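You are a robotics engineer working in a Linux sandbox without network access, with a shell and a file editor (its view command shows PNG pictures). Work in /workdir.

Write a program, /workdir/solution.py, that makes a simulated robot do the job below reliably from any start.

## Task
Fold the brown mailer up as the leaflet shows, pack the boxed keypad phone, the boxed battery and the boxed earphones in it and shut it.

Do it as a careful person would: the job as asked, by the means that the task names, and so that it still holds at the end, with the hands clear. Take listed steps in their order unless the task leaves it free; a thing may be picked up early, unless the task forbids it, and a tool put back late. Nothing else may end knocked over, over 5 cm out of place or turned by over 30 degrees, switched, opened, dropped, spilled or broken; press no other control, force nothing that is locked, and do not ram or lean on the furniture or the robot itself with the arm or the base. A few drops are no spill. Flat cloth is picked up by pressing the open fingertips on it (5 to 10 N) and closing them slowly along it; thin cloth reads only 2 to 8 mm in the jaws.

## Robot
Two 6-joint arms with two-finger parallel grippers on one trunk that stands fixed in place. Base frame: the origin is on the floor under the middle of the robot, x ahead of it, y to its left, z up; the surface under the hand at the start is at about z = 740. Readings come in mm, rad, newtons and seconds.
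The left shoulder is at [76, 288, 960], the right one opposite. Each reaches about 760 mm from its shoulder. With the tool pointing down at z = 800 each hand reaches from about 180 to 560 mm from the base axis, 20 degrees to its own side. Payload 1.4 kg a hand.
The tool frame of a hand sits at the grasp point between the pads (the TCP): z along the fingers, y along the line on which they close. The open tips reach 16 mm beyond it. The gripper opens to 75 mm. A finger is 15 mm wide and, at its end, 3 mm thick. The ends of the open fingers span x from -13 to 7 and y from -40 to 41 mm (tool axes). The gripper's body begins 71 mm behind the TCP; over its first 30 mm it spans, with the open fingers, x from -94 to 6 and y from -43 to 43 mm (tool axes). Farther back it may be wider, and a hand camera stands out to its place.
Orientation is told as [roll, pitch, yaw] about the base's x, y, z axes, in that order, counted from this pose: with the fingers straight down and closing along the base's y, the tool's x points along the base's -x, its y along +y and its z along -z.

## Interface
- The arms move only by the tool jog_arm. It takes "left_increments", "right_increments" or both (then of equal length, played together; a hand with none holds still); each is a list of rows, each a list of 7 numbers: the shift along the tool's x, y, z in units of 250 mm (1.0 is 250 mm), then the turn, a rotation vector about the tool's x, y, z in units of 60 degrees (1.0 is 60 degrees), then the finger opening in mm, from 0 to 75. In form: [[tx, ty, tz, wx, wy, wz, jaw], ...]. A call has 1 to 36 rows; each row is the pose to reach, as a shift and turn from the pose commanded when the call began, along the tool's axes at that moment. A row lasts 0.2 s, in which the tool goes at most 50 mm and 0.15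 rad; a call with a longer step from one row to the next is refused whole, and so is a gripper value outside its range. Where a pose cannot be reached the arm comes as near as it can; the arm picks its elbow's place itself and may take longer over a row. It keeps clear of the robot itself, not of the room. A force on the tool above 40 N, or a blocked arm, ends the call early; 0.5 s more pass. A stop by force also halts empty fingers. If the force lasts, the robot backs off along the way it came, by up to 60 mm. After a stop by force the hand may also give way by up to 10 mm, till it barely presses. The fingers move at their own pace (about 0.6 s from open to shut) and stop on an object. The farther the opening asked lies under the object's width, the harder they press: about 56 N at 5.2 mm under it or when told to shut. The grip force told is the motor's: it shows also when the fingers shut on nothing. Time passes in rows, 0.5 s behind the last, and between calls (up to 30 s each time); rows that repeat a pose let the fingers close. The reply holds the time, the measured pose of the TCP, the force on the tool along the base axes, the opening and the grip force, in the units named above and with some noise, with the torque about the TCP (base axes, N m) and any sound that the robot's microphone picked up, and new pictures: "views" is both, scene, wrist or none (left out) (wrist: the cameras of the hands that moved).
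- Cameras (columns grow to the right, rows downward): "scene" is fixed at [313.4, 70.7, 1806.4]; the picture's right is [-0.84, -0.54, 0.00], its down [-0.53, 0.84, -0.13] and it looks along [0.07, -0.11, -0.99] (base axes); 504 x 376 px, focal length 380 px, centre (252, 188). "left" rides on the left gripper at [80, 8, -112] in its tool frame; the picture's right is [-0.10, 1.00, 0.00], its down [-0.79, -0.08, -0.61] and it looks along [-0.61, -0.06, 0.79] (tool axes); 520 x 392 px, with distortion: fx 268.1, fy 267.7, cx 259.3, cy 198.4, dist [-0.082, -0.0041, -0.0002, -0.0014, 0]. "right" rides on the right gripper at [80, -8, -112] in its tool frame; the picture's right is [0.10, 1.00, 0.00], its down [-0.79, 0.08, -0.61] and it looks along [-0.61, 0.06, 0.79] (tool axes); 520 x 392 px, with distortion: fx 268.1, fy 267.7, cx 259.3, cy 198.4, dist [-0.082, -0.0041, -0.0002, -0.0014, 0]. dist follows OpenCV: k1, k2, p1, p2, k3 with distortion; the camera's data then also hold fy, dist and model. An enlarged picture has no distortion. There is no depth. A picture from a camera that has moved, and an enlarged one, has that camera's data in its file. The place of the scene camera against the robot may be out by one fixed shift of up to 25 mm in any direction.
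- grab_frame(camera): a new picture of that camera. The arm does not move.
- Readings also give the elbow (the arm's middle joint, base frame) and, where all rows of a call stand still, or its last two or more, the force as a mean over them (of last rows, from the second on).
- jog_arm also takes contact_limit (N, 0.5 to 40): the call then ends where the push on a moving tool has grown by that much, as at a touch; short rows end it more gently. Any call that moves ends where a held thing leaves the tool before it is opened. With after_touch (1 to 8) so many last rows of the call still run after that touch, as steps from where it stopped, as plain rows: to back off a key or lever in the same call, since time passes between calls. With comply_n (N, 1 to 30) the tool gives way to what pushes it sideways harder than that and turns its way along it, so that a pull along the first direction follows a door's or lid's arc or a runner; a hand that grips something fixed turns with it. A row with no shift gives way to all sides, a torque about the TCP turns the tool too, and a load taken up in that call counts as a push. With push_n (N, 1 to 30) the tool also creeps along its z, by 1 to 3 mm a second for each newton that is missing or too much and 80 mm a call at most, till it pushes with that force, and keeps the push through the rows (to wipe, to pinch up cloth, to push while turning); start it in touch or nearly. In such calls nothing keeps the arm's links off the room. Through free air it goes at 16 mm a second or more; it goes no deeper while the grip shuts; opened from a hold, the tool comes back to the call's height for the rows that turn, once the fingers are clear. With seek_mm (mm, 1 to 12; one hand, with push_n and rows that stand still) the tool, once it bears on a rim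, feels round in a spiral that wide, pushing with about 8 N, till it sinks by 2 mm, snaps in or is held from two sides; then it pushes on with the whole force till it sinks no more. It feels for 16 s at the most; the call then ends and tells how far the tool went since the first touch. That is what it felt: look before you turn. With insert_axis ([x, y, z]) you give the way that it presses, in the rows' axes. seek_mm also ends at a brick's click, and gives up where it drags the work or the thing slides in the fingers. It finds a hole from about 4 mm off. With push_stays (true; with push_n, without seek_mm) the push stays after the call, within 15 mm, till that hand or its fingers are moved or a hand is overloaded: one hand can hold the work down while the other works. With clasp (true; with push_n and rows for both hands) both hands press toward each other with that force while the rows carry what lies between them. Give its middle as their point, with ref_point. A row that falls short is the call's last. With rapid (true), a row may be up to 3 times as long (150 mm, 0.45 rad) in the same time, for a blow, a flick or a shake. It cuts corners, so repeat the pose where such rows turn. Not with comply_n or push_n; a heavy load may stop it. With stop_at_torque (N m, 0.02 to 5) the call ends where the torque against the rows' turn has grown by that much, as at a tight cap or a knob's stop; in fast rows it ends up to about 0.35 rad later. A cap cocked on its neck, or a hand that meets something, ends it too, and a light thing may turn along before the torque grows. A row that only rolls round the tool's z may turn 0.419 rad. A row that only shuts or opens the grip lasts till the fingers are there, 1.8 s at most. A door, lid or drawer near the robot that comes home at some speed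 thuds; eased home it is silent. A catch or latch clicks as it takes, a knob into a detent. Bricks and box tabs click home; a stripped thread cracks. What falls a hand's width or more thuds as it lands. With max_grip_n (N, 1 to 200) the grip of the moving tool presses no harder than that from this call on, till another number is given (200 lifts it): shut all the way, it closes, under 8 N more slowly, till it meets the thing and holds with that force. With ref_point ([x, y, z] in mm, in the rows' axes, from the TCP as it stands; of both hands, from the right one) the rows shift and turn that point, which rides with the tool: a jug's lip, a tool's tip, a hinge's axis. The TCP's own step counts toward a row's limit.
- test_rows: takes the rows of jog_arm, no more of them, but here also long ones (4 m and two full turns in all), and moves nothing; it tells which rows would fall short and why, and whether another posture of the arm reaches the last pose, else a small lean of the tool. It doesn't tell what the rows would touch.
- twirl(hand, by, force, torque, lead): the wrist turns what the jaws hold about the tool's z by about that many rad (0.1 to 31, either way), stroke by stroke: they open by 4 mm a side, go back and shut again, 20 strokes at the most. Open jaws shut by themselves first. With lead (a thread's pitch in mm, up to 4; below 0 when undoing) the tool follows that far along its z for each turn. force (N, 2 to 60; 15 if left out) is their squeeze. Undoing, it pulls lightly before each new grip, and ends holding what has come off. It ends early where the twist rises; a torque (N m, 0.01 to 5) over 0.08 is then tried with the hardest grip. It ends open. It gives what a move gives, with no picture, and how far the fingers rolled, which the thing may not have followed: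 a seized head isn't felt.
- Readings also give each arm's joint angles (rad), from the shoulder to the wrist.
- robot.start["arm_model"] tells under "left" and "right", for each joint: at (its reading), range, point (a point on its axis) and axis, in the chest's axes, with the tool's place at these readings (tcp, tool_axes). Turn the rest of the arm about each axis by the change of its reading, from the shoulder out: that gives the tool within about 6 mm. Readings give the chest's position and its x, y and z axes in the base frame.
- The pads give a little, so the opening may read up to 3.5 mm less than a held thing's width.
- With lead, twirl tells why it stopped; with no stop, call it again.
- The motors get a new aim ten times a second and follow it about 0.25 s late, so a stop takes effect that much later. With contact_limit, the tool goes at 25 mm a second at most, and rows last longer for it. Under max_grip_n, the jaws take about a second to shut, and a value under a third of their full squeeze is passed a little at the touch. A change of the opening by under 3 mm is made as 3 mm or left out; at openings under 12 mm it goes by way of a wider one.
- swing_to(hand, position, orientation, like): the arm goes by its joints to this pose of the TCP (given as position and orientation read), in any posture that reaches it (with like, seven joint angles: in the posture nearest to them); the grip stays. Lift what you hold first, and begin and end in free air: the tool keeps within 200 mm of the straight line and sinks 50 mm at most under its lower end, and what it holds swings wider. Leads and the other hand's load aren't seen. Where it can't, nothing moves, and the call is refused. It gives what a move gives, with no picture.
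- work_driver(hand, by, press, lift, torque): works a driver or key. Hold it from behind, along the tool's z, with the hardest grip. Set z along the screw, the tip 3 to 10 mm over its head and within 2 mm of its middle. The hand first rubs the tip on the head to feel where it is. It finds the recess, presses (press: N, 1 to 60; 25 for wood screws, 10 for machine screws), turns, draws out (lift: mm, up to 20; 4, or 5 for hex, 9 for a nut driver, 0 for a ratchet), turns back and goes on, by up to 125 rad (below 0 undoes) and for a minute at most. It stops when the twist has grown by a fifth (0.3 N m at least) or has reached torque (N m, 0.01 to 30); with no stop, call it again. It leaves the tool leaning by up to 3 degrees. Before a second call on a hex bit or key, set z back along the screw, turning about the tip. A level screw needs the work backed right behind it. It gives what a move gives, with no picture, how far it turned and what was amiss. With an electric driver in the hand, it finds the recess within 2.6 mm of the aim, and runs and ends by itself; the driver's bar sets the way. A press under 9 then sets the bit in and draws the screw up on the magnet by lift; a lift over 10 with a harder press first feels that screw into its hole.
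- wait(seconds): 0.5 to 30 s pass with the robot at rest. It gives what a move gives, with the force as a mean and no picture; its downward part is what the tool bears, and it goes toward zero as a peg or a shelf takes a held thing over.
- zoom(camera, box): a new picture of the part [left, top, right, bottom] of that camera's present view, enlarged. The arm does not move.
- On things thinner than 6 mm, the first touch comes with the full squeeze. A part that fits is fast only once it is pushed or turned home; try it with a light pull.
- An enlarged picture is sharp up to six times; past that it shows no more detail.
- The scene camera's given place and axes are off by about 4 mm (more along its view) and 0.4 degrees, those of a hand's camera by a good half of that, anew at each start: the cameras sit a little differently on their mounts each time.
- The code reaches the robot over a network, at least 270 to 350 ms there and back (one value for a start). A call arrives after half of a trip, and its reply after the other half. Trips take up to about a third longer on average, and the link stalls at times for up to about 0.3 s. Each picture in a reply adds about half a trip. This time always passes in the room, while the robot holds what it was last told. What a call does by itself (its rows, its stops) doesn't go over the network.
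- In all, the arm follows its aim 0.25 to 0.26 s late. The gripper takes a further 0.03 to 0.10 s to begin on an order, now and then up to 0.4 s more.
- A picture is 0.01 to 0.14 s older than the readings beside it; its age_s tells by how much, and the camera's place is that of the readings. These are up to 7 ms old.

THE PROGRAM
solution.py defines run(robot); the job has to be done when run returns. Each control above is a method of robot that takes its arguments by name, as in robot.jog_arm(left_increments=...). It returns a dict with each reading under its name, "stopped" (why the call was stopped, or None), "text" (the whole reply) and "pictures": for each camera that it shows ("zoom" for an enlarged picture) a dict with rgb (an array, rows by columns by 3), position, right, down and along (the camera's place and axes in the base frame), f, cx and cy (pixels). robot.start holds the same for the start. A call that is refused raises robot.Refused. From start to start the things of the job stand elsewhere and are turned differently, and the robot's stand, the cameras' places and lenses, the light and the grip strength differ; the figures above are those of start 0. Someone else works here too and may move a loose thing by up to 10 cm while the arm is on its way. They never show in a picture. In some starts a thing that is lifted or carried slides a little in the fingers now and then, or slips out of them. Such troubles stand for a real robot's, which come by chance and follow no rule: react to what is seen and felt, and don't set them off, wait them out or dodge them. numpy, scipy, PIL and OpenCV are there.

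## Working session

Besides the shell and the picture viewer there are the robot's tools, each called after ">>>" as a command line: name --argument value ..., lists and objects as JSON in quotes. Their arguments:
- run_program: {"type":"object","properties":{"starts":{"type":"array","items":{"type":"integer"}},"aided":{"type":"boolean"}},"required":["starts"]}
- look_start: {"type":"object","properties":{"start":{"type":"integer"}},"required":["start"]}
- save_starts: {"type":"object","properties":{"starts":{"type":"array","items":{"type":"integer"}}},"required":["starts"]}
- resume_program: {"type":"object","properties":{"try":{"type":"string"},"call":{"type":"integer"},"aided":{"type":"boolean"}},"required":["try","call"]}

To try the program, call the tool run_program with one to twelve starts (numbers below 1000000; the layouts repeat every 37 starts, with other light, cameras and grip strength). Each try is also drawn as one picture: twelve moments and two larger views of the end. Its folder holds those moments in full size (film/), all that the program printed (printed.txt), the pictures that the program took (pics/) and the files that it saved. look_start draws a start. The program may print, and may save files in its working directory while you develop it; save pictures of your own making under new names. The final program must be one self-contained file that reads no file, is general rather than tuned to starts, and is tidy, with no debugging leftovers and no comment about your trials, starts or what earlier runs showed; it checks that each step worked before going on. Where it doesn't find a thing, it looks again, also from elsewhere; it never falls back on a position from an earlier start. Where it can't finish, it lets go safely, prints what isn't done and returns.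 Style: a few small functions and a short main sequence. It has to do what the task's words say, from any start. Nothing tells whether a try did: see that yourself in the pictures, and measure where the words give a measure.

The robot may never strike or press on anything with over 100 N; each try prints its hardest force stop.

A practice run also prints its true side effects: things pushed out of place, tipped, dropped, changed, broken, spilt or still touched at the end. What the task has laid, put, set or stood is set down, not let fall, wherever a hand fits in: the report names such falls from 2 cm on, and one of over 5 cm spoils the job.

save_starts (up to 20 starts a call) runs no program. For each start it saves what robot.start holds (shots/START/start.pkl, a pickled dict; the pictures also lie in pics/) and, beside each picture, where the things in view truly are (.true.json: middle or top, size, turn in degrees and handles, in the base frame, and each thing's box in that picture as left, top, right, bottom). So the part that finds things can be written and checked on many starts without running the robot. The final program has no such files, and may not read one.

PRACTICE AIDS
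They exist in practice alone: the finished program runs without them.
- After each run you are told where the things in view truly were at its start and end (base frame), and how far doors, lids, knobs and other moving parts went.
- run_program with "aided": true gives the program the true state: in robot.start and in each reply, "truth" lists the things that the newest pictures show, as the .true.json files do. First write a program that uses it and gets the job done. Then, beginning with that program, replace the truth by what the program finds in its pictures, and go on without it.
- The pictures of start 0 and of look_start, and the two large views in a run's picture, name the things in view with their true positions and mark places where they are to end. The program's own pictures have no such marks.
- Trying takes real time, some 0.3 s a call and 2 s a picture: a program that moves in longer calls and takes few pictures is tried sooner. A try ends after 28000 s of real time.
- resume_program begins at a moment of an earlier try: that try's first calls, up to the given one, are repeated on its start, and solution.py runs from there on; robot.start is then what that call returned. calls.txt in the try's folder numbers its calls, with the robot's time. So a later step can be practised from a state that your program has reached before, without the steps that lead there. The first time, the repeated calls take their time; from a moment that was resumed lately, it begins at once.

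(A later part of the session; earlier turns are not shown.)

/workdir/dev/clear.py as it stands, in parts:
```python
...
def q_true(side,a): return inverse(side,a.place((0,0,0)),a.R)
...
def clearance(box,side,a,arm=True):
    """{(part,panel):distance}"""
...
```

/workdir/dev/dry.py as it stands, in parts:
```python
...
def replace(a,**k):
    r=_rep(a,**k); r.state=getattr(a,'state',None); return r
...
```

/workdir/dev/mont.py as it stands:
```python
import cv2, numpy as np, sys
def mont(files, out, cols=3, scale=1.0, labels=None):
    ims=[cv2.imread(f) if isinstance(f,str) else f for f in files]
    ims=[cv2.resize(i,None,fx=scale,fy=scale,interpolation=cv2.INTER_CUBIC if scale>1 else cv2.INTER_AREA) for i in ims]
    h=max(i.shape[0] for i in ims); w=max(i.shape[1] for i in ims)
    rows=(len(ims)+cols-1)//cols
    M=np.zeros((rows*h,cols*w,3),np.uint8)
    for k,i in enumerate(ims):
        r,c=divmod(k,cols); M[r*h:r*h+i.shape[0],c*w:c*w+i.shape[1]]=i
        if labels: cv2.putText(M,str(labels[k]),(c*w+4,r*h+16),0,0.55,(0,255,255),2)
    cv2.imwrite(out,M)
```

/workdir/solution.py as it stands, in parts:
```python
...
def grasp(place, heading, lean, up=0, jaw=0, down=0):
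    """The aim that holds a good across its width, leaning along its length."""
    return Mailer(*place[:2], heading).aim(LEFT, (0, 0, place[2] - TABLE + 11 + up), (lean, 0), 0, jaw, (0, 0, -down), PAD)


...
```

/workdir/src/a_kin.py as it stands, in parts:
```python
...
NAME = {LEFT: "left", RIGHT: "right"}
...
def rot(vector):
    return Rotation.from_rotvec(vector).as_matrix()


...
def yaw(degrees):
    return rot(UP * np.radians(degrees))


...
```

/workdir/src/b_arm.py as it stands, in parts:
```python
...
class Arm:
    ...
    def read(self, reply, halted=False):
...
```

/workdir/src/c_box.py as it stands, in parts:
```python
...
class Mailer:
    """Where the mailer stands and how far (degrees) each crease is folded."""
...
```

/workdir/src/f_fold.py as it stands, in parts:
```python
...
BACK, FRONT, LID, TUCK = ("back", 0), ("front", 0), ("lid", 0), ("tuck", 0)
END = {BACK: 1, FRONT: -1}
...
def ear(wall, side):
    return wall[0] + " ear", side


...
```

```bash
cd /workdir && cat dev/dry.py dev/clear.py && cat dev/p4.py && ls dev runs | head -150
```

```text
import sys,glob,inspect,copy
sys.path.insert(0,'/workdir/dev')
for _f in sorted(glob.glob('/workdir/src/*.py')): exec(compile(open(_f).read(),_f,'exec'))
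exec(open('/workdir/dev/clear.py').read())
from mont import mont
np.set_printoptions(precision=2,suppress=True,linewidth=200)
_aim=Mailer.aim
def _aim2(s,*a,**k):
    r=_aim(s,*a,**k); r.state=dict(s.angle) if getattr(s,'copy',0) else None; return r
_fo=Mailer.folded
def _fo2(s,a):
    r=_fo(s,a); r.copy=1; return r
Mailer.folded=_fo2
Mailer.aim=_aim2
_rep=replace
def replace(a,**k):
    r=_rep(a,**k); r.state=getattr(a,'state',None); return r
def fmt(v,d=0): return '('+' '.join('%.*f'%(d,x) for x in v)+')'
class DryArm:
    def __init__(s,side): s.side=side; s.aim=Aim(np.array([300,250.*side,960]),np.diag([-1.,1,-1]),75); s.width=3; s.name=NAME[side]
    def tip(s): return s.aim.point
    def force(s): return np.array(s.aim.force,float)
class DryArms:
    def __init__(s,box,quiet=False): s.arm={k:DryArm(k) for k in NAME}; s.box=box; s.state=dict(box.angle); s.quiet=quiet; s.shots=[]; s.reply={'stopped':None,'text':''}; s.all=[]; s.rowcount=0; s.out=[]
    def __getitem__(s,k): return s.arm[k]
    def move(s,ways,step=40,views='none',**o):
        line=[f for f in inspect.stack(0)[1:5] if f.function not in('move','look','follow')][0]; b=copy.copy(s.box); W={};M={k:(9,0) for k in ways};D={k:0 for k in ways};G=(999,)
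        for n in range(max(map(len,ways.values()))):
            legs={k:(s[k].aim,w[min(n,len(w)-1)]) for k,w in ways.items()}
            new=[getattr(w[n],'state',None) for w in ways.values() if n<len(w)]; new=[x for x in new if x]; st=dict(new[0]) if new else s.state
            if new: st={k:max((x[k] for x in new),key=lambda v:abs(v-s.box.angle[k])) for k in st}
            parts=max(gap((a.place(e.tip),a.R),(e.point,e.R),12,.15) for a,e in legs.values())
            s.rowcount+=max(gap((a.place(e.tip),a.R),(e.point,e.R),step,.125) for a,e in legs.values())
            for t in np.arange(1,parts+1)/parts:
                b.angle={k:s.state[k]+t*(st[k]-s.state[k]) for k in st}
                A={k:legs[k][0].toward(legs[k][1],t) if k in legs else s[k].aim for k in NAME}; Q={k:q_cmd(k,A[k]) for k in NAME}; QT={k:q_true(k,A[k])[0] for k in NAME}
                G=min(G,armgap(QT[1],QT[-1],A[1].jaw,A[-1].jaw)+(n,))
                for k in NAME:
                    if k in ways:
                        q=Q[k][0]; j=np.r_[q-LOW,HIGH-q]; M[k]=min(M[k],(Q[k][1],'%d:q%d'%(n,j.argmin()%6+1) if j.min()<=Q[k][1]+1e-6 else '%d:far'%n),key=lambda x:x[0]); D[k]=max(D[k],Q[k][2])
                        tr=trunk(k,q,A[k].jaw)
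                        if tr<15: M[k]=min(M[k],(tr/100,'%d:trunk'%n),key=lambda x:x[0])
                    for key,d in clearance(b,k,A[k]).items():
                        if d<{'tip':-1.6,'fing':1.5}.get(key[0],7) and d<W.get((k,)+key,(99,))[0]: W[(k,)+key]=(d,n)
            s.state=st
            for k in ways: s[k].aim=legs[k][1]
            s.all.append((b.place,b.heading,dict(st),{k:s[k].aim for k in NAME}))
        key='%s:%d'%(line.function,line.lineno)
        if not s.out or s.out[-1][0]!=key: s.out.append([key,{},0])
        rec=s.out[-1][1]; c=s.out[-1][2]; s.out[-1][2]+=len(max(ways.values(),key=len))
        def put(k,v,t):
            if v<rec.get(k,(1e9,))[0]: rec[k]=(v,t)
        for k in ways:
            if M[k][0]<.2: put((k,'m'),M[k][0],'%s m%.2f[%s+%d]'%(NAME[k][0],*M[k],c))
            if D[k]>.16: put((k,'d'),-D[k],'%s dq%.2f'%(NAME[k][0],D[k]))
        if G[0]<28: put('g',G[0],'gap%d[%d,%d]@%d'%(*G[:3],G[3]+c))
        for k,v in W.items():
            if k[0] in ways and (v[0]<-4.5 or k[1] not in('tip','fing')): put((k[0],k[1].replace('tip','fing'),k[2]),v[0],'%s.%s-%s=%.0f@%d'%(NAME[k[0]][0],k[1],k[2],v[0],v[1]+c))
        return True
    def show(s,idx,out='/workdir/dev/a.png',views=((200,25),(270,5),(180,5)),**k):
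        ims=[]
        for i in idx:
            b=copy.copy(s.box); b.place,b.heading,b.angle,A=s.all[i]; ims+=draw(b,A,views,**k)
        mont(ims,out,len(views) if len(views)>1 else 3)
def note(*a,**k): pass
# offline clearance model; exec'd after the src files
from scipy.ndimage import distance_transform_edt as _edt
_F={}
for _k,_o in OUTLINES.items():
    _m=np.zeros((1200,1400),'u1'); cv2.fillPoly(_m,[np.round((_o+[300,300])*2*16).astype('i4')],1,8,4); _F[_k]=(_edt(1-_m)/2).astype('f4')
def _cloud():
    C={}
    P=[]
    for z in np.r_[16:-20:-2.,-20:-58:-3.]:
        xb=np.interp(z,[-58,-47,-35,-20,0,16],[-94,-92,-55,-37,-17,-4.5]); th=np.interp(z,[-58,-55,-20,0,16],[24,24,10,5,2.5])
        for x in np.linspace(xb,7,max(4,int((7-xb)/4))): P+=[(x,0,z),(x,th,z)]
        for y in np.linspace(0,th,max(2,int(th/3))): P+=[(xb,y,z),(7,y,z)]
    P=np.array(P); C['tip']=P[P[:,2]>=8]; C['fing']=P[P[:,2]<8]
    g=np.mgrid[-94:7.1:20j,-45:45:19j,-85:-60:6j].reshape(3,-1).T
    C['body']=g[(abs(g[:,0]+43.5)>50)|(abs(g[:,1])>44)|(g[:,2]>-61)]
    a=np.linspace(0,2*np.pi,28,endpoint=False)
    C['motor']=np.array([(-44+30*np.cos(t),30*np.sin(t),z) for t in a for z in np.arange(-200,-85,6.)])
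    C['cam']=np.r_[[(x,y,-121+z) for x in np.arange(-14,70,4.) for y in(-7,7) for z in(-6,6)],np.mgrid[66:96:7j,-18:18:7j,-136:-106:7j].reshape(3,-1).T]
    return C
CLOUD=_cloud()
def links(side,q):
    P=np.array([[60,300,919],[80,300,960],[80,300,1224],[20,300,1469],[-19.5,300,1543],[20,264.7,1543.]])*[1,side,1]
    A=np.array([[0,0,-side],[0,1,0],[0,1,0],[0,1,0],[-side,0,0],[0,1,0.]]); R=np.eye(3); p=np.zeros(3); out=[]
    for i,r in enumerate(rot(A*q[:,None])):
        p=p+R@(P[i]-r@P[i]); R=R@r; out.append((R,R@P[i]+p))
    t,T=forward(side,q)[:2]; return out+[(T,t)]
CAPS=[(1,(0,0,0),(0,0,264),36),(2,(0,-20,0),(0,20,0),38),(2,(-58,0,40),(-60,0,230),32),(3,(0,-15,0),(0,15,0),34),(3,(-50,0,20),(-50,0,74),28),(3,(-65,0,74),(-20,0,74),30),
 (5,(0,50,0),(0,-35,0),31),(6,(-80,-32,-72),(-80,32,-72),16),(6,(-44,-32,-72),(-44,32,-72),16),(6,(-7,-32,-72),(-7,32,-72),16),(6,(-80,0,-95),(-80,0,-85),18),(6,(0,0,-121),(78,0,-121),8),(6,(80,0,-121),(80,0,-120),15),
 (7,(0,1,12),(-3,10,-55),5),(7,(-5,2,10),(-50,12,-42),6),(7,(-85,12,-56),(-3,12,-56),12)]
def caps(s,q,jaw):
    L=links(s,q); A=[];B=[];r=[];idx=[]
    for k,(l,a,b,rad) in enumerate(CAPS):
        for sg in ((1,-1) if l==7 else (s if l<6 else 1,)):
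            R,p=L[min(l,6)]; f=lambda v:R@(np.array([v[0],sg*(v[1]+(jaw/2 if l==7 else 0)),v[2]]))+p
            A.append(f(a));B.append(f(b));r.append(rad);idx.append(k)
    return np.array(A),np.array(B),np.array(r),idx
def segdist(A,B,C,D):
    u=(B-A)[:,None];v=(D-C)[None];w=A[:,None]-C[None]
    a=(u*u).sum(-1);b=(u*v).sum(-1);c=(v*v).sum(-1);d=(u*w).sum(-1);e=(v*w).sum(-1)
    s=np.clip((b*e-c*d)/(a*c-b*b+1e-6),0,1);t=np.clip((b*s+e)/c,0,1);s=np.clip((b*t-d)/a,0,1)
    return np.linalg.norm(w+s[...,None]*u-t[...,None]*v,axis=-1)
def armgap(ql,qr,jl,jr):
    A,B,r,i=caps(1,ql,jl);E,F,s,j=caps(-1,qr,jr);d=segdist(A,B,E,F)-r[:,None]-s[None]
    k=np.unravel_index(d.argmin(),d.shape);return d.min(),i[k[0]],j[k[1]]
def trunk(side,q,jaw):
    A,B,r,i=caps(side,q,jaw); P=A[4:]+(B-A)[4:]*np.linspace(0,1,6)[:,None,None]
    return (np.hypot(np.maximum(P[...,0]-163,0),np.maximum(P[...,2]-875,0))-r[4:]).min()
def q_true(side,a): return inverse(side,a.place((0,0,0)),a.R)
def q_cmd(side,a):
    q,m=q_true(side,a); p,R,P,A=forward(side,q); dq=np.cross(A,a.point-P)@np.array(a.force,float)/STIFFNESS
    q=q+dq; return q,min(m,*(q-LOW),*(HIGH-q)),abs(dq).max()
def short(k): return ''.join(w[0] for w in k[0].split())+{0:k[0][1:3],1:'L',-1:'R'}[k[1]]
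_C={}
def clearance(box,side,a,arm=True):
    """{(part,panel):distance}"""
    X=[];lab=[];rad=[];p=a.place((0,0,0))
    for n,P in CLOUD.items():
        if n in('tip','fing'): P=P+[0,a.jaw/2,0]; P=np.r_[P,P*[1,-1,1]]
        X.append(P@a.R.T+p); lab.append(n); rad.append(np.zeros(len(P)))
    if arm:
        A,B,r,i=caps(side,q_true(side,a)[0],0); t=np.linspace(0,1,12)[:,None,None]
        X.append((A[:7]+(B-A)[:7]*t).reshape(-1,3)); lab.append('arm'); rad.append(np.tile(r[:7],12))
    ends=np.r_[0,np.cumsum([len(x) for x in X])[:-1]]; X=(np.concatenate(X)-box.place)@yaw(box.heading); rad=np.concatenate(rad)
    out={(n,'table'):d for n,d in zip(lab,np.minimum.reduceat(X[:,2]-rad,ends))}
    key=tuple(box.angle.values())
    if _C.get('k')!=key: _C.update(k=key,F={k:box.frame(*k) for k in OUTLINES})
    FR=_C['F']
    for k in OUTLINES:
        R,p=FR[k]; Y=(X-p)@R; I=np.clip(np.round((Y[:,:2]+300)*2).astype(int),0,[1399,1199])
        d2=_F[k][I[:,1],I[:,0]]; d=np.hypot(d2,np.maximum(abs(Y[:,2]-1.5)-1.5,0))-rad
        for n,v,s,e in zip(lab,np.minimum.reduceat(d,ends),ends,np.r_[ends[1:],len(d)]):
            if v<1.5 and n!='arm':
                groups=[np.arange(s,e)]
                if n in('tip','fing'):
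                    a1,a2=len(CLOUD['tip']),len(CLOUD['fing']); groups=[np.r_[j*a1:(j+1)*a1,2*a1+j*a2:2*a1+(j+1)*a2] for j in (0,1)]
                    if a.jaw<1: groups=[np.concatenate(groups)]
                for g in groups:
                    w=Y[g,2][d2[g]==0]-1.5
                    if len(w) and d[g[(g>=s)&(g<e)]].min()<1.5: v=min(v,-min(w.max(),-w.min())-1.5)
            out[n,short(k)]=v
    return out
def draw(box,aims,views=((200,25),(270,5),(180,5),(180,89)),size=380,scale=.8,mid=(0,0,70)):
    ims=[]
    for az,el in views:
        d=-np.array([np.cos(np.radians(az))*np.cos(np.radians(el)),np.sin(np.radians(az))*np.cos(np.radians(el)),np.sin(np.radians(el))]); r=unit(np.cross(d,UP)); V=np.c_[r,np.cross(d,r),d]
        pts=[];col=[]
        for n,(k,o) in enumerate(OUTLINES.items()):
            R,p=box.frame(*k); yy,xx=np.nonzero(_F[k][::2,::2]==0); P=np.c_[xx-300,yy-300,xx*0+1.5]@R.T+p
            pts.append(P); col.append(np.tile(np.array([90,140,190])*(.55+.45*abs(R[:,2]@unit([.3,.5,.8])))+[n%3*14,n%2*14,0],(len(P),1)))
        for side,a in aims.items():
            for n,P in CLOUD.items():
                if n in('tip','fing'): P=P+[0,a.jaw/2,0]; P=np.r_[P,P*[1,-1,1]]
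                P=(P@a.R.T+a.place((0,0,0))-box.place)@yaw(box.heading); pts.append(P); col.append(np.tile({'tip':(0,0,255),'fing':(0,150,0) if side>0 else (200,0,0)}.get(n,(90,90,90)),(len(P),1)))
        P=(np.concatenate(pts)-mid)@V; col=np.concatenate(col); o=np.argsort(-P[:,2]); I=np.round(P[o,:2]*scale+size/2).astype(int); ok=((I>=0)&(I<size-1)).all(1)
        im=np.full((size,size,3),255,'u1'); I=I[ok]; c=col[o][ok]
        im[np.c_[I[:,1],I[:,1]+1,I[:,1],I[:,1]+1].ravel(),np.c_[I[:,0],I[:,0],I[:,0]+1,I[:,0]+1].ravel()]=np.repeat(c,4,0); ims.append(im)
    return ims
def camview(box,side,a,scale=.6):
    p=a.place((0,0,0))+a.R@[80,8*side,-112]; R=a.R@np.array([[-.1*side,1,0],[-.79,-.08*side,-.61],[-.61,-.06*side,.79]]).T
    v=View.__new__(View); v.R,v.p=R,p; v.lens=dict(f=268,cx=259,cy=198,dist=[-.082,0,0,0,0])
    im=np.zeros((392,520,3),'u1'); im[:]=(160,120,80); pts=[];col=[]
    for n,(k,o) in enumerate(OUTLINES.items()):
        Rk,pk=box.frame(*k); yy,xx=np.nonzero(_F[k]==0); P=(np.c_[xx/2-300,yy/2-300,xx*0+1.5]@Rk.T+pk)@yaw(box.heading).T+box.place
        pts.append(P); col.append(np.tile(np.array([70,120,170])*(.55+.45*abs(Rk[:,2]@unit([.3,.5,.8])))+[n%3*14,n%2*14,0],(len(P),1)))
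    for n in('tip','fing','body'):
        P=CLOUD[n]
        if n!='body': P=P+[0,a.jaw/2,0]; P=np.r_[P,P*[1,-1,1]]
        P=(P[:,None]+np.random.uniform(-2,2,(1,40,3))).reshape(-1,3)
        pts.append(P@a.R.T+a.place((0,0,0))); col.append(np.full((len(P),3),40))
    P=np.concatenate(pts); col=np.concatenate(col); z=(P-p)@R[:,2]; o=np.argsort(-z); o=o[z[o]>10]; r,c=v.project(P[o]); r=r.round().astype(int); c=c.round().astype(int); ok=(r>=0)&(r<391)&(c>=0)&(c<519)
    r,c=r[ok],c[ok]; im[np.c_[r,r+1,r,r+1].ravel(),np.c_[c,c,c+1,c+1].ravel()]=np.repeat(col[o][ok],4,0)
    return cv2.resize(im,None,fx=scale,fy=scale,interpolation=cv2.INTER_AREA)
from dry import *
box=Mailer(430,-10,0); box.angle.update({BACK:88,FRONT:89,LID:1,**{ear(w,s):89 for w in END for s in NAME},**{(n,s):a for n,a in (('outer',90),('rim',81),('inner',98),('wing',75)) for s in NAME}})
side=1
H=box.aim(-1,(-20,81,65),(22,-52),0,0,(0,0,-15)); qh=q_true(-1,H)[0]
for tw,y in ((-90,40),(90,-10),(90,20)):
  for al in (-15,0,15,30):
    out=[]
    for t,lid in ((0,1),(15,-20),(60,-35),(100,-40),(135,-42)):
        b=box.folded({TUCK:t,LID:lid}); a=b.aim(side,(268,y,1.5),(0,-al),tw,6,on='tuck',roll=-t-lid+2)
        q,m=q_true(side,a); c=clearance(b,side,a); k=min(((v,k) for k,v in c.items() if k[0] not in('tip','fing') or k[1] not in('tuc','lid')))
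        out.append('%d m%.2f q%s %s%.0f g%.0f'%(t,m,fmt(q[3:],1),'-'.join(k[1]),k[0],armgap(q,qh,6,0)[0]))
    print(tw,y,al,*out,sep='|')
dev:
a.png
an1.py
an2.py
an3.py
an4.py
an5.py
armfit.py
armfit2.py
b.png
c.png
c1.py
c2.py
cal26.pkl
clear.py
dry.py
e1.py
e10.py
e2.py
e3.py
e4.py
e5.py
e6.py
e6b.py
e7.py
e8.py
e9.py
f_fold_old.py
fit0.py
geo.py
harness.py
hist.py
kin.py
last_x3.py
lib0.py
lib1.py
lib2.py
mont.py
o1.py
p1.py
p2.py
p3.py
p4.py
plan.py
rect.py
runner.py
sc0.png
sc1.png
sc2.png
t_kin.py
tops.py
tops2.py
v1.py
v2.py
v3.py
v4.py
v5.py
v6.py
v7.py
v8.py
views.pkl
x1.py
x10.py
x11.py
x12.py
x13.py
x14.py
x15.py
x16.py
x17.py
x18.py
x19.py
x2.py
x3.py
x4.py
x5.py
x6.py
x7.py
x8.py
x9.py
zone.npy
zone.png

runs:
003_start21
004_start21
005_start26
006_start26
007_start26
008_start26
009_start26
010_start26
011_start26
012_start26
013_start26
014_start26
015_start26
016_start26
018_start26
019_start26
020_start26
021_start26
022_start12
022_start26
022_start35
022_start8
023_start22
023_start30
023_start9
024_start12
024_start26
025_start30
026_start30
027_start30
028_start30
029_start30
030_start30
031_start30
032_start30
033_start30
034_start30
035_start30
036_start30
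037_start30
038_start30
039_start30
040_start30
041_start30
042_start30
043_start30
044_start30
045_start30
046_start30
047_start30
048_start30
049_start30
050_start30
051_start30
052_start30
053_start30
```

```bash
cd /workdir && cat runs/052_start30/printed.txt | cut -c1-200 | head -70; ls runs/052_start30 runs/052_start30/pics
```

```text
406  see 173 (426.1 -7.5) -0.3 /(439 -13) -1 bac=90.0/89.2
408 at l(75 123 109) F(0.3 -0.2 -0.1) M(440 -13) h-1 t0 wL=1.2 feR=89.5 fro=89.7 iR=98.5 rR=80.8 oR=89.6 rL=80.4 beR=89.5 beL=89.5 oL=89.6 iL=98.8
418 peak l(29 58 111) F(1.1 -1.5 0.2)  wL=131 lid=-2.8
419 off l(23 184 145) F(-0.5 0.2 0.2)  wL=66.9 bac=89.2 lid=-1.5 wR=1.2
421  see 461 (425.8 -11.4) -0.8 /(439 -13) -1 lid=-1.6/None wL=74.0/66.9
425  see 182 (425.8 -11.6) -0.9 /(439 -13) -1 bac=89.7/89.3
427 at r(74 124 104) F(0.4 -0.1 0.4) M(439 -14) h-1 t0 feL=89.5
440 peak r(31 59 111) F(1.4 -1.2 0.9) M(440 -12) h0 t0 wR=130.3 lid=-2.6
441 off r(23 182 146) F(-0.4 1.3 1.3) M(440 -13) h0 t0 wR=66.6 lid=-1.5
443  see 470 (424.2 -7.9) -0.1 /(438 -13) -1 lid=-1.6/None wR=63.9/66.6
== checkpoint wings 443 t=861
445 fork l(61 47 202) F(0.1 -0.2 -0.1) w6 r(-25 81 61) F(-0.4 -0.5 -11.8) M(438 -13) h-1 t0 rR=90.8 iR=88.5 lid=0.5
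448 30 l(48 45 202) F(2.9 -2.3 -2.2) w6 M(439 -13) h-1 t0 rR=91.8 iR=87.5 tuc=13.6 lid=5.1
450 60 l(74 42 196) F(4.2 -1.5 -2.7) w6 M(444 -16) h-4 t0 tuc=38.8 lid=-2.9 bac=88.1
451 80 l(92 42 188) F(3.3 -1.0 -2.0) w6 M(444 -16) h-5 t0 tuc=59.9 lid=-9.2 bac=86
  STOP 452 stopped in row 2 (left hand): the held thing left the tool; the commanded pose is now the measured o
456 100 l(106 43 178) F(-0.9 0.1 -4.4) w6 M(481 -20) h-13 t0 lid=4.6
464 120 l(114 43 177) F(0.5 -0.1 -6.5) w6  tuc=78.5 lid=1.1
468 138 l(120 41 175) F(0.7 -0.2 -8.3) w6  tuc=96.5 lid=-2.2
469 off l(-4 76 204) F(-3.2 1.2 1.2) w30 r(-21 81 62) F(-0.3 -1.0 -12.2) M(480 -19) h-12 t0 rR=94.3 iR=85.1 tuc=54.2 lid=0.5 bac=91.1
471  see 431 (464.8 -15.9) -11.5 /(480 -19) -12 lid=3.3/None tuc=51.0/None
== checkpoint creased 471 t=911
runs/052_start30:
calls.txt
ck_creased.pkl
ck_wings.pkl
film
film.png
log.pkl
pics
pics.pkl
printed.txt
solution.py

runs/052_start30/pics:
461_left.json
461_left.png
461_right.json
461_right.png
465_left.json
465_left.png
481_left.json
481_left.png
481_right.json
481_right.png
485_right.json
485_right.png
504_left.json
504_left.png
504_right.json
504_right.png
533_left.json
533_left.png
533_right.json
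533_right.png
534_zoom.json
534_zoom.png
```

View /workdir/runs/052_start30/film.png

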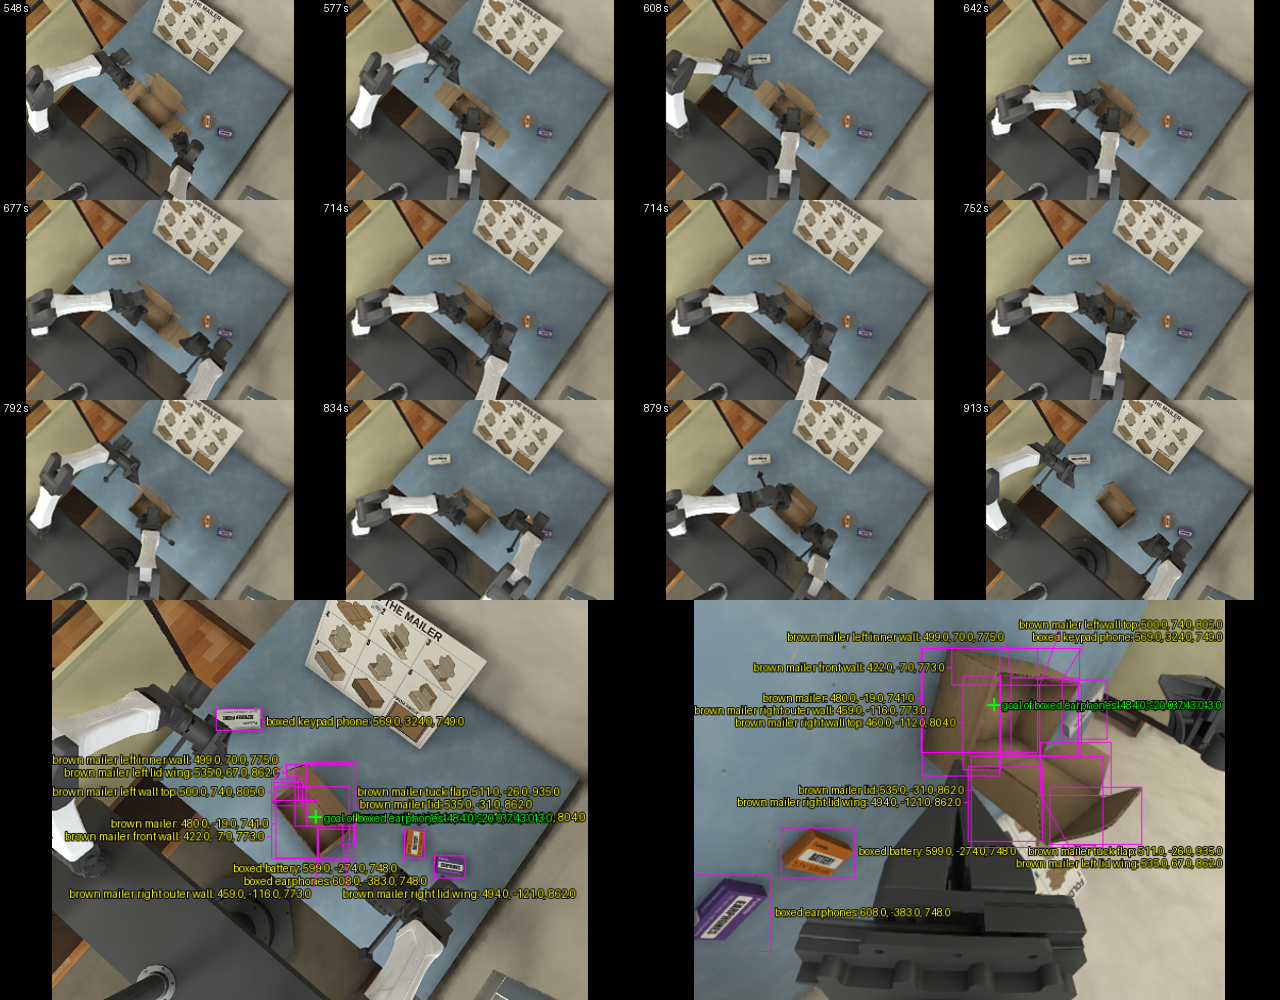

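```bash
cd /workdir && cat runs/053_start30/printed.txt | cut -c1-220 | head -60; python - <<'E'
import pickle
L=pickle.load(open('/workdir/runs/053_start30/log.pkl','rb'))
for r in L:
    if r.get('stopped'): print(r['n'],r['text'][:1500]); print('---')
E
```

```text
405  see 452 (429.9 -9.1) -0.5 /(445 -14) -1 
407 hover phone (559 325 740) 132 m9 M(445 -14) h-1 t0 wR=1.2 rR=80.8 oR=89.6 feR=89.5 iR=98.5 beR=89.5 lid=1.1 wL=1.2 fro=89.5 bac=89.1
408 grip l(127 337 13) F(0.2 -0.2 -0.9) w53  
  STOP 410 stopped in row 17 (left hand): the force on the tool passed its limit at 40 N (the readings are from
410 down l(3 -1 49) F(0.0 0.0 0.0) w53  rL=80.4 iL=98.9 oL=89.6
  ! 413 heard thud
419  see 426 (429.5 -9.3) -0.5 /(445 -14) -1 
421 hover phone (431 192 740) 88 m7  
422 grip l(-2 203 12) F(0.3 -0.5 -1.1) w53  
  STOP 424 stopped in row 5 (left hand): the held thing left the tool; the commanded pose is now the measured o
424 down l(-0 209 94) F(0.0 0.0 0.0)  
433  see 428 (430.0 -9.1) -0.5 /(445 -14) -1 
435 hover phone (430 223 740) 90 m8  
436 grip l(-1 233 13) F(-0.0 -0.3 -0.9) w53  
439 down l(1 1 20) F(0.6 -0.5 -2.9) w53  lid=-1.8
443 packed (6 -1 3) 89 M(443 -14) h0 t0 feL=89.5
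447  see 432 (427.5 -8.9) -0.0 /(443 -14) 0 
449 hover battery (590 -272 740) 30 m3  beL=89.5
450 grip r(160 263 11) F(-0.7 0.1 0.3) w43  
453 down r(0 -33 40) F(1.3 -0.5 -3.5) w43  
457 packed (4 27 22) 180  
460  see 443 (427.4 -9.0) 0.0 /(443 -14) 0 
462 hover earphones (600 -376 740) 120 m2  
463 grip r(174 369 13) F(0.0 -0.0 -0.1) w43  
466 down r(-0 33 37) F(1.0 -0.3 -3.2) w43  
470 packed (1 -40 22) 179  
Traceback (most recent call last):
  File "solution.py", line 1406, in run
    try: main(job)
         ~~~~^^^^^
  File "solution.py", line 1398, in main
    checkpoint('packed'); job.overview(job.box.place,200)
    ~~~~~~~~~~^^^^^^^^^^
  File "solution.py", line 1383, in checkpoint
    pickle.dump(dict(n=G['spy'].n,arms={s:dict(command=a[s].command,error=a[s].error,aim=vars(a[s].aim)) for s in NAME},box=vars(j.box),sight=(j.sight.state,j.sight.doubt),scene=j.scene.lens,rest=d),open('ck_%s.pkl'%name
    ~~~~~~~~~~~^^^^^^^^^^^^^^^^^^^^^^^^^^^^^^^^^^^^^^^^^^^^^^^^^^^^^^^^^^^^^^^^^^^^^^^^^^^^^^^^^^^^^^^^^^^^^^^^^^^^^^^^^^^^^^^^^^^^^^^^^^^^^^^^^^^^^^^^^^^^^^^^^^^^^^^^^^^^^^^^^^^^^^^^^^^^^^^^^^^^^^^^^^^^^^^^^^^^^^^^^^^^^
_pickle.PicklingError: Can't pickle <class '<run_path>.Table'>: import of module '<run_path>' failed
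410 time: 799.1
left_position: [439.7, -19.4, 812.0]
left_orientation: [0.22, -0.461, -1.702]
left_force: [0.5, 0.2, 0.2]
left_wrist_torque: [-0.06, -0.07, -0.04]
left_grip_width: 52.9
left_grip_force: 51.3
left_joint angles: [0.681, 0.712, 0.0, 1.576, 0.414, 1.312, -0.911]
left_elbow: [208.9, 178.9, 1160.0]
right_position: [413.3, -227.2, 890.6]
right_orientation: [0.77, -0.199, -0.096]
right_force: [0.1, -0.1, 0.3]
right_wrist_torque: [0.01, -0.01, 0.0]
right_grip_width: 0.0
right_grip_force: 38.7
right_joint angles: [-0.122, 0.412, 0.0, 1.862, 0.693, 0.796, -0.035]
right_elbow: [184.8, -315.1, 1201.8]
left joints allow a turn about the tool's z of: [1.047, -2.967]
the left forearm leant on something, up to 9 N
chest position: [-0.0, 0.0, 959.9]
chest axes: [[1.0, 0.0, 0.0], [0.0, 1.0, 0.0], [0.0, 0.0, 1.0]]
stops so far: 1, the hardest at 40 N
stopped in row 17 (left hand): the force on the tool passed its limit at 40 N (the readings are from after the stop); the commanded pose is now the measured one
---
424 time: 835.7
left_position: [444.3, 198.2, 855.2]
left_orientation: [0.21, -0.419, -1.698]
left_force: [-0.3, -0.3, 0.4]
left_wrist_torque: [0.0, -0.01, 0.0]
left_grip_width: 0.0
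left_grip_force: 39.5
left_joint angles: [0.199, 0.372, 0.0, 1.901, 0.609, 1.178, -1.401]
left_elbow: [174.0, 277.1, 1206.0]
right_position: [413.7, -226.9, 893.3]
right_orientation: [0.773, -0.211, -0.096]
right_force: [0.2, -0.3, 0.3]
right_wrist_torque: [0.0, -0.02, -0.02]
right_grip_width: 0.0
right_grip_force: 37.8
right_joint angles: [-0.122, 0.401, 0.0, 1.868, 0.688, 0.792, -0.037]
right_elbow: [182.0, -315.1, 1203.2]
left joints allow a turn about the tool's z of: [0.524, -3.665]
chest position: [-0.0, 0.0, 959.9]
chest axes: [[1.0, 0.0, 0.0], [0.0, 1.0, 0.0], [0.0, 0.0, 1.0]]
stops so far: 1, the hardest at 40 N
stopped in row 5 (left hand): the held thing left the tool; the commanded pose is now the measured one
---
```

```bash
cd /workdir/dev && cat > p5.py <<'E'
from dry import *
exec(open('/workdir/dev/clear.py').read())
def mk(h=0,x=430):
    box=Mailer(x,-10,h); box.angle.update({BACK:89,FRONT:89,LID:1,**{ear(w,s):89 for w in END for s in NAME},**{(n,s):a for n,a in (('outer',90),('rim',81),('inner',98)) for s in NAME}}); return box
box=mk()
for side in (1,):
 for lean in (15,25,35):
  for x,tilt in ((2,7),(8,10),(10,12),(12,14),(14,16),(16,18)):
    W={}
    for z,jaw in ((90,54),(60,54),(30,54),(3+.45*tilt,54),(3+.45*tilt,63),(40,63)):
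        a=grasp(box.place+yaw(box.heading)@[x,0,z],box.heading-90*side,lean,0,jaw); a=replace(a,R=rot(yaw(box.heading)@np.radians([0,-tilt,0]))@a.R)
        for k,v in clearance(box,side,a).items():
            if k[1] not in('table','flo'): W[k]=min(W.get(k,99),v)
    print(side,lean,x,tilt,' '.join('%s-%s=%.0f'%(*k,v) for k,v in sorted(W.items(),key=lambda t:t[1])[:5]), 'm%.2f'%q_true(side,a)[1])
E
python p5.py
```

```text
1 15 2 7 fing-fro=1 arm-tuc=1 fing-lid=9 fing-bac=14 body-fro=14 m0.87
1 15 8 10 fing-fro=3 arm-tuc=6 fing-lid=7 fing-bac=11 fing-tuc=12 m0.93
1 15 10 12 fing-fro=3 fing-lid=7 arm-tuc=10 fing-bac=11 tip-bac=13 m0.97
1 15 12 14 fing-fro=3 fing-lid=8 tip-bac=11 fing-bac=11 fing-tuc=13 m1.02
1 15 14 16 fing-fro=2 fing-lid=8 tip-bac=9 fing-bac=10 tip-lid=11 m1.07
1 15 16 18 fing-fro=2 tip-bac=7 fing-lid=9 fing-bac=9 tip-lid=9 m1.11
1 25 2 7 fing-fro=-0 arm-tuc=1 fing-lid=8 body-fro=11 fing-bac=12 m1.07
1 25 8 10 fing-fro=2 arm-tuc=5 fing-lid=6 fing-bac=10 fing-tuc=12 m1.13
1 25 10 12 fing-fro=2 fing-lid=6 arm-tuc=10 fing-bac=10 tip-bac=13 m1.17
1 25 12 14 fing-fro=2 fing-lid=6 fing-bac=10 tip-bac=11 body-fro=13 m1.16
1 25 14 16 fing-fro=2 fing-lid=7 tip-bac=9 fing-bac=10 tip-lid=11 m1.16
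1 25 16 18 fing-fro=2 tip-bac=7 fing-lid=7 fing-bac=8 tip-lid=9 m1.15
1 35 2 7 fing-fro=-1 arm-tuc=-0 fing-lid=8 body-fro=9 fing-bac=9 m1.11
1 35 8 10 fing-fro=2 arm-tuc=3 fing-lid=4 fing-bac=7 fing-tuc=12 m1.14
1 35 10 12 fing-fro=2 fing-lid=5 fing-bac=8 arm-tuc=8 tip-bac=12 m1.14
1 35 12 14 fing-fro=3 fing-lid=5 fing-bac=8 tip-bac=10 arm-tuc=13 m1.14
1 35 14 16 fing-fro=2 fing-lid=5 fing-bac=8 tip-bac=8 tip-lid=11 m1.13
1 35 16 18 fing-fro=2 fing-lid=5 tip-bac=7 fing-bac=8 tip-lid=9 m1.12
```

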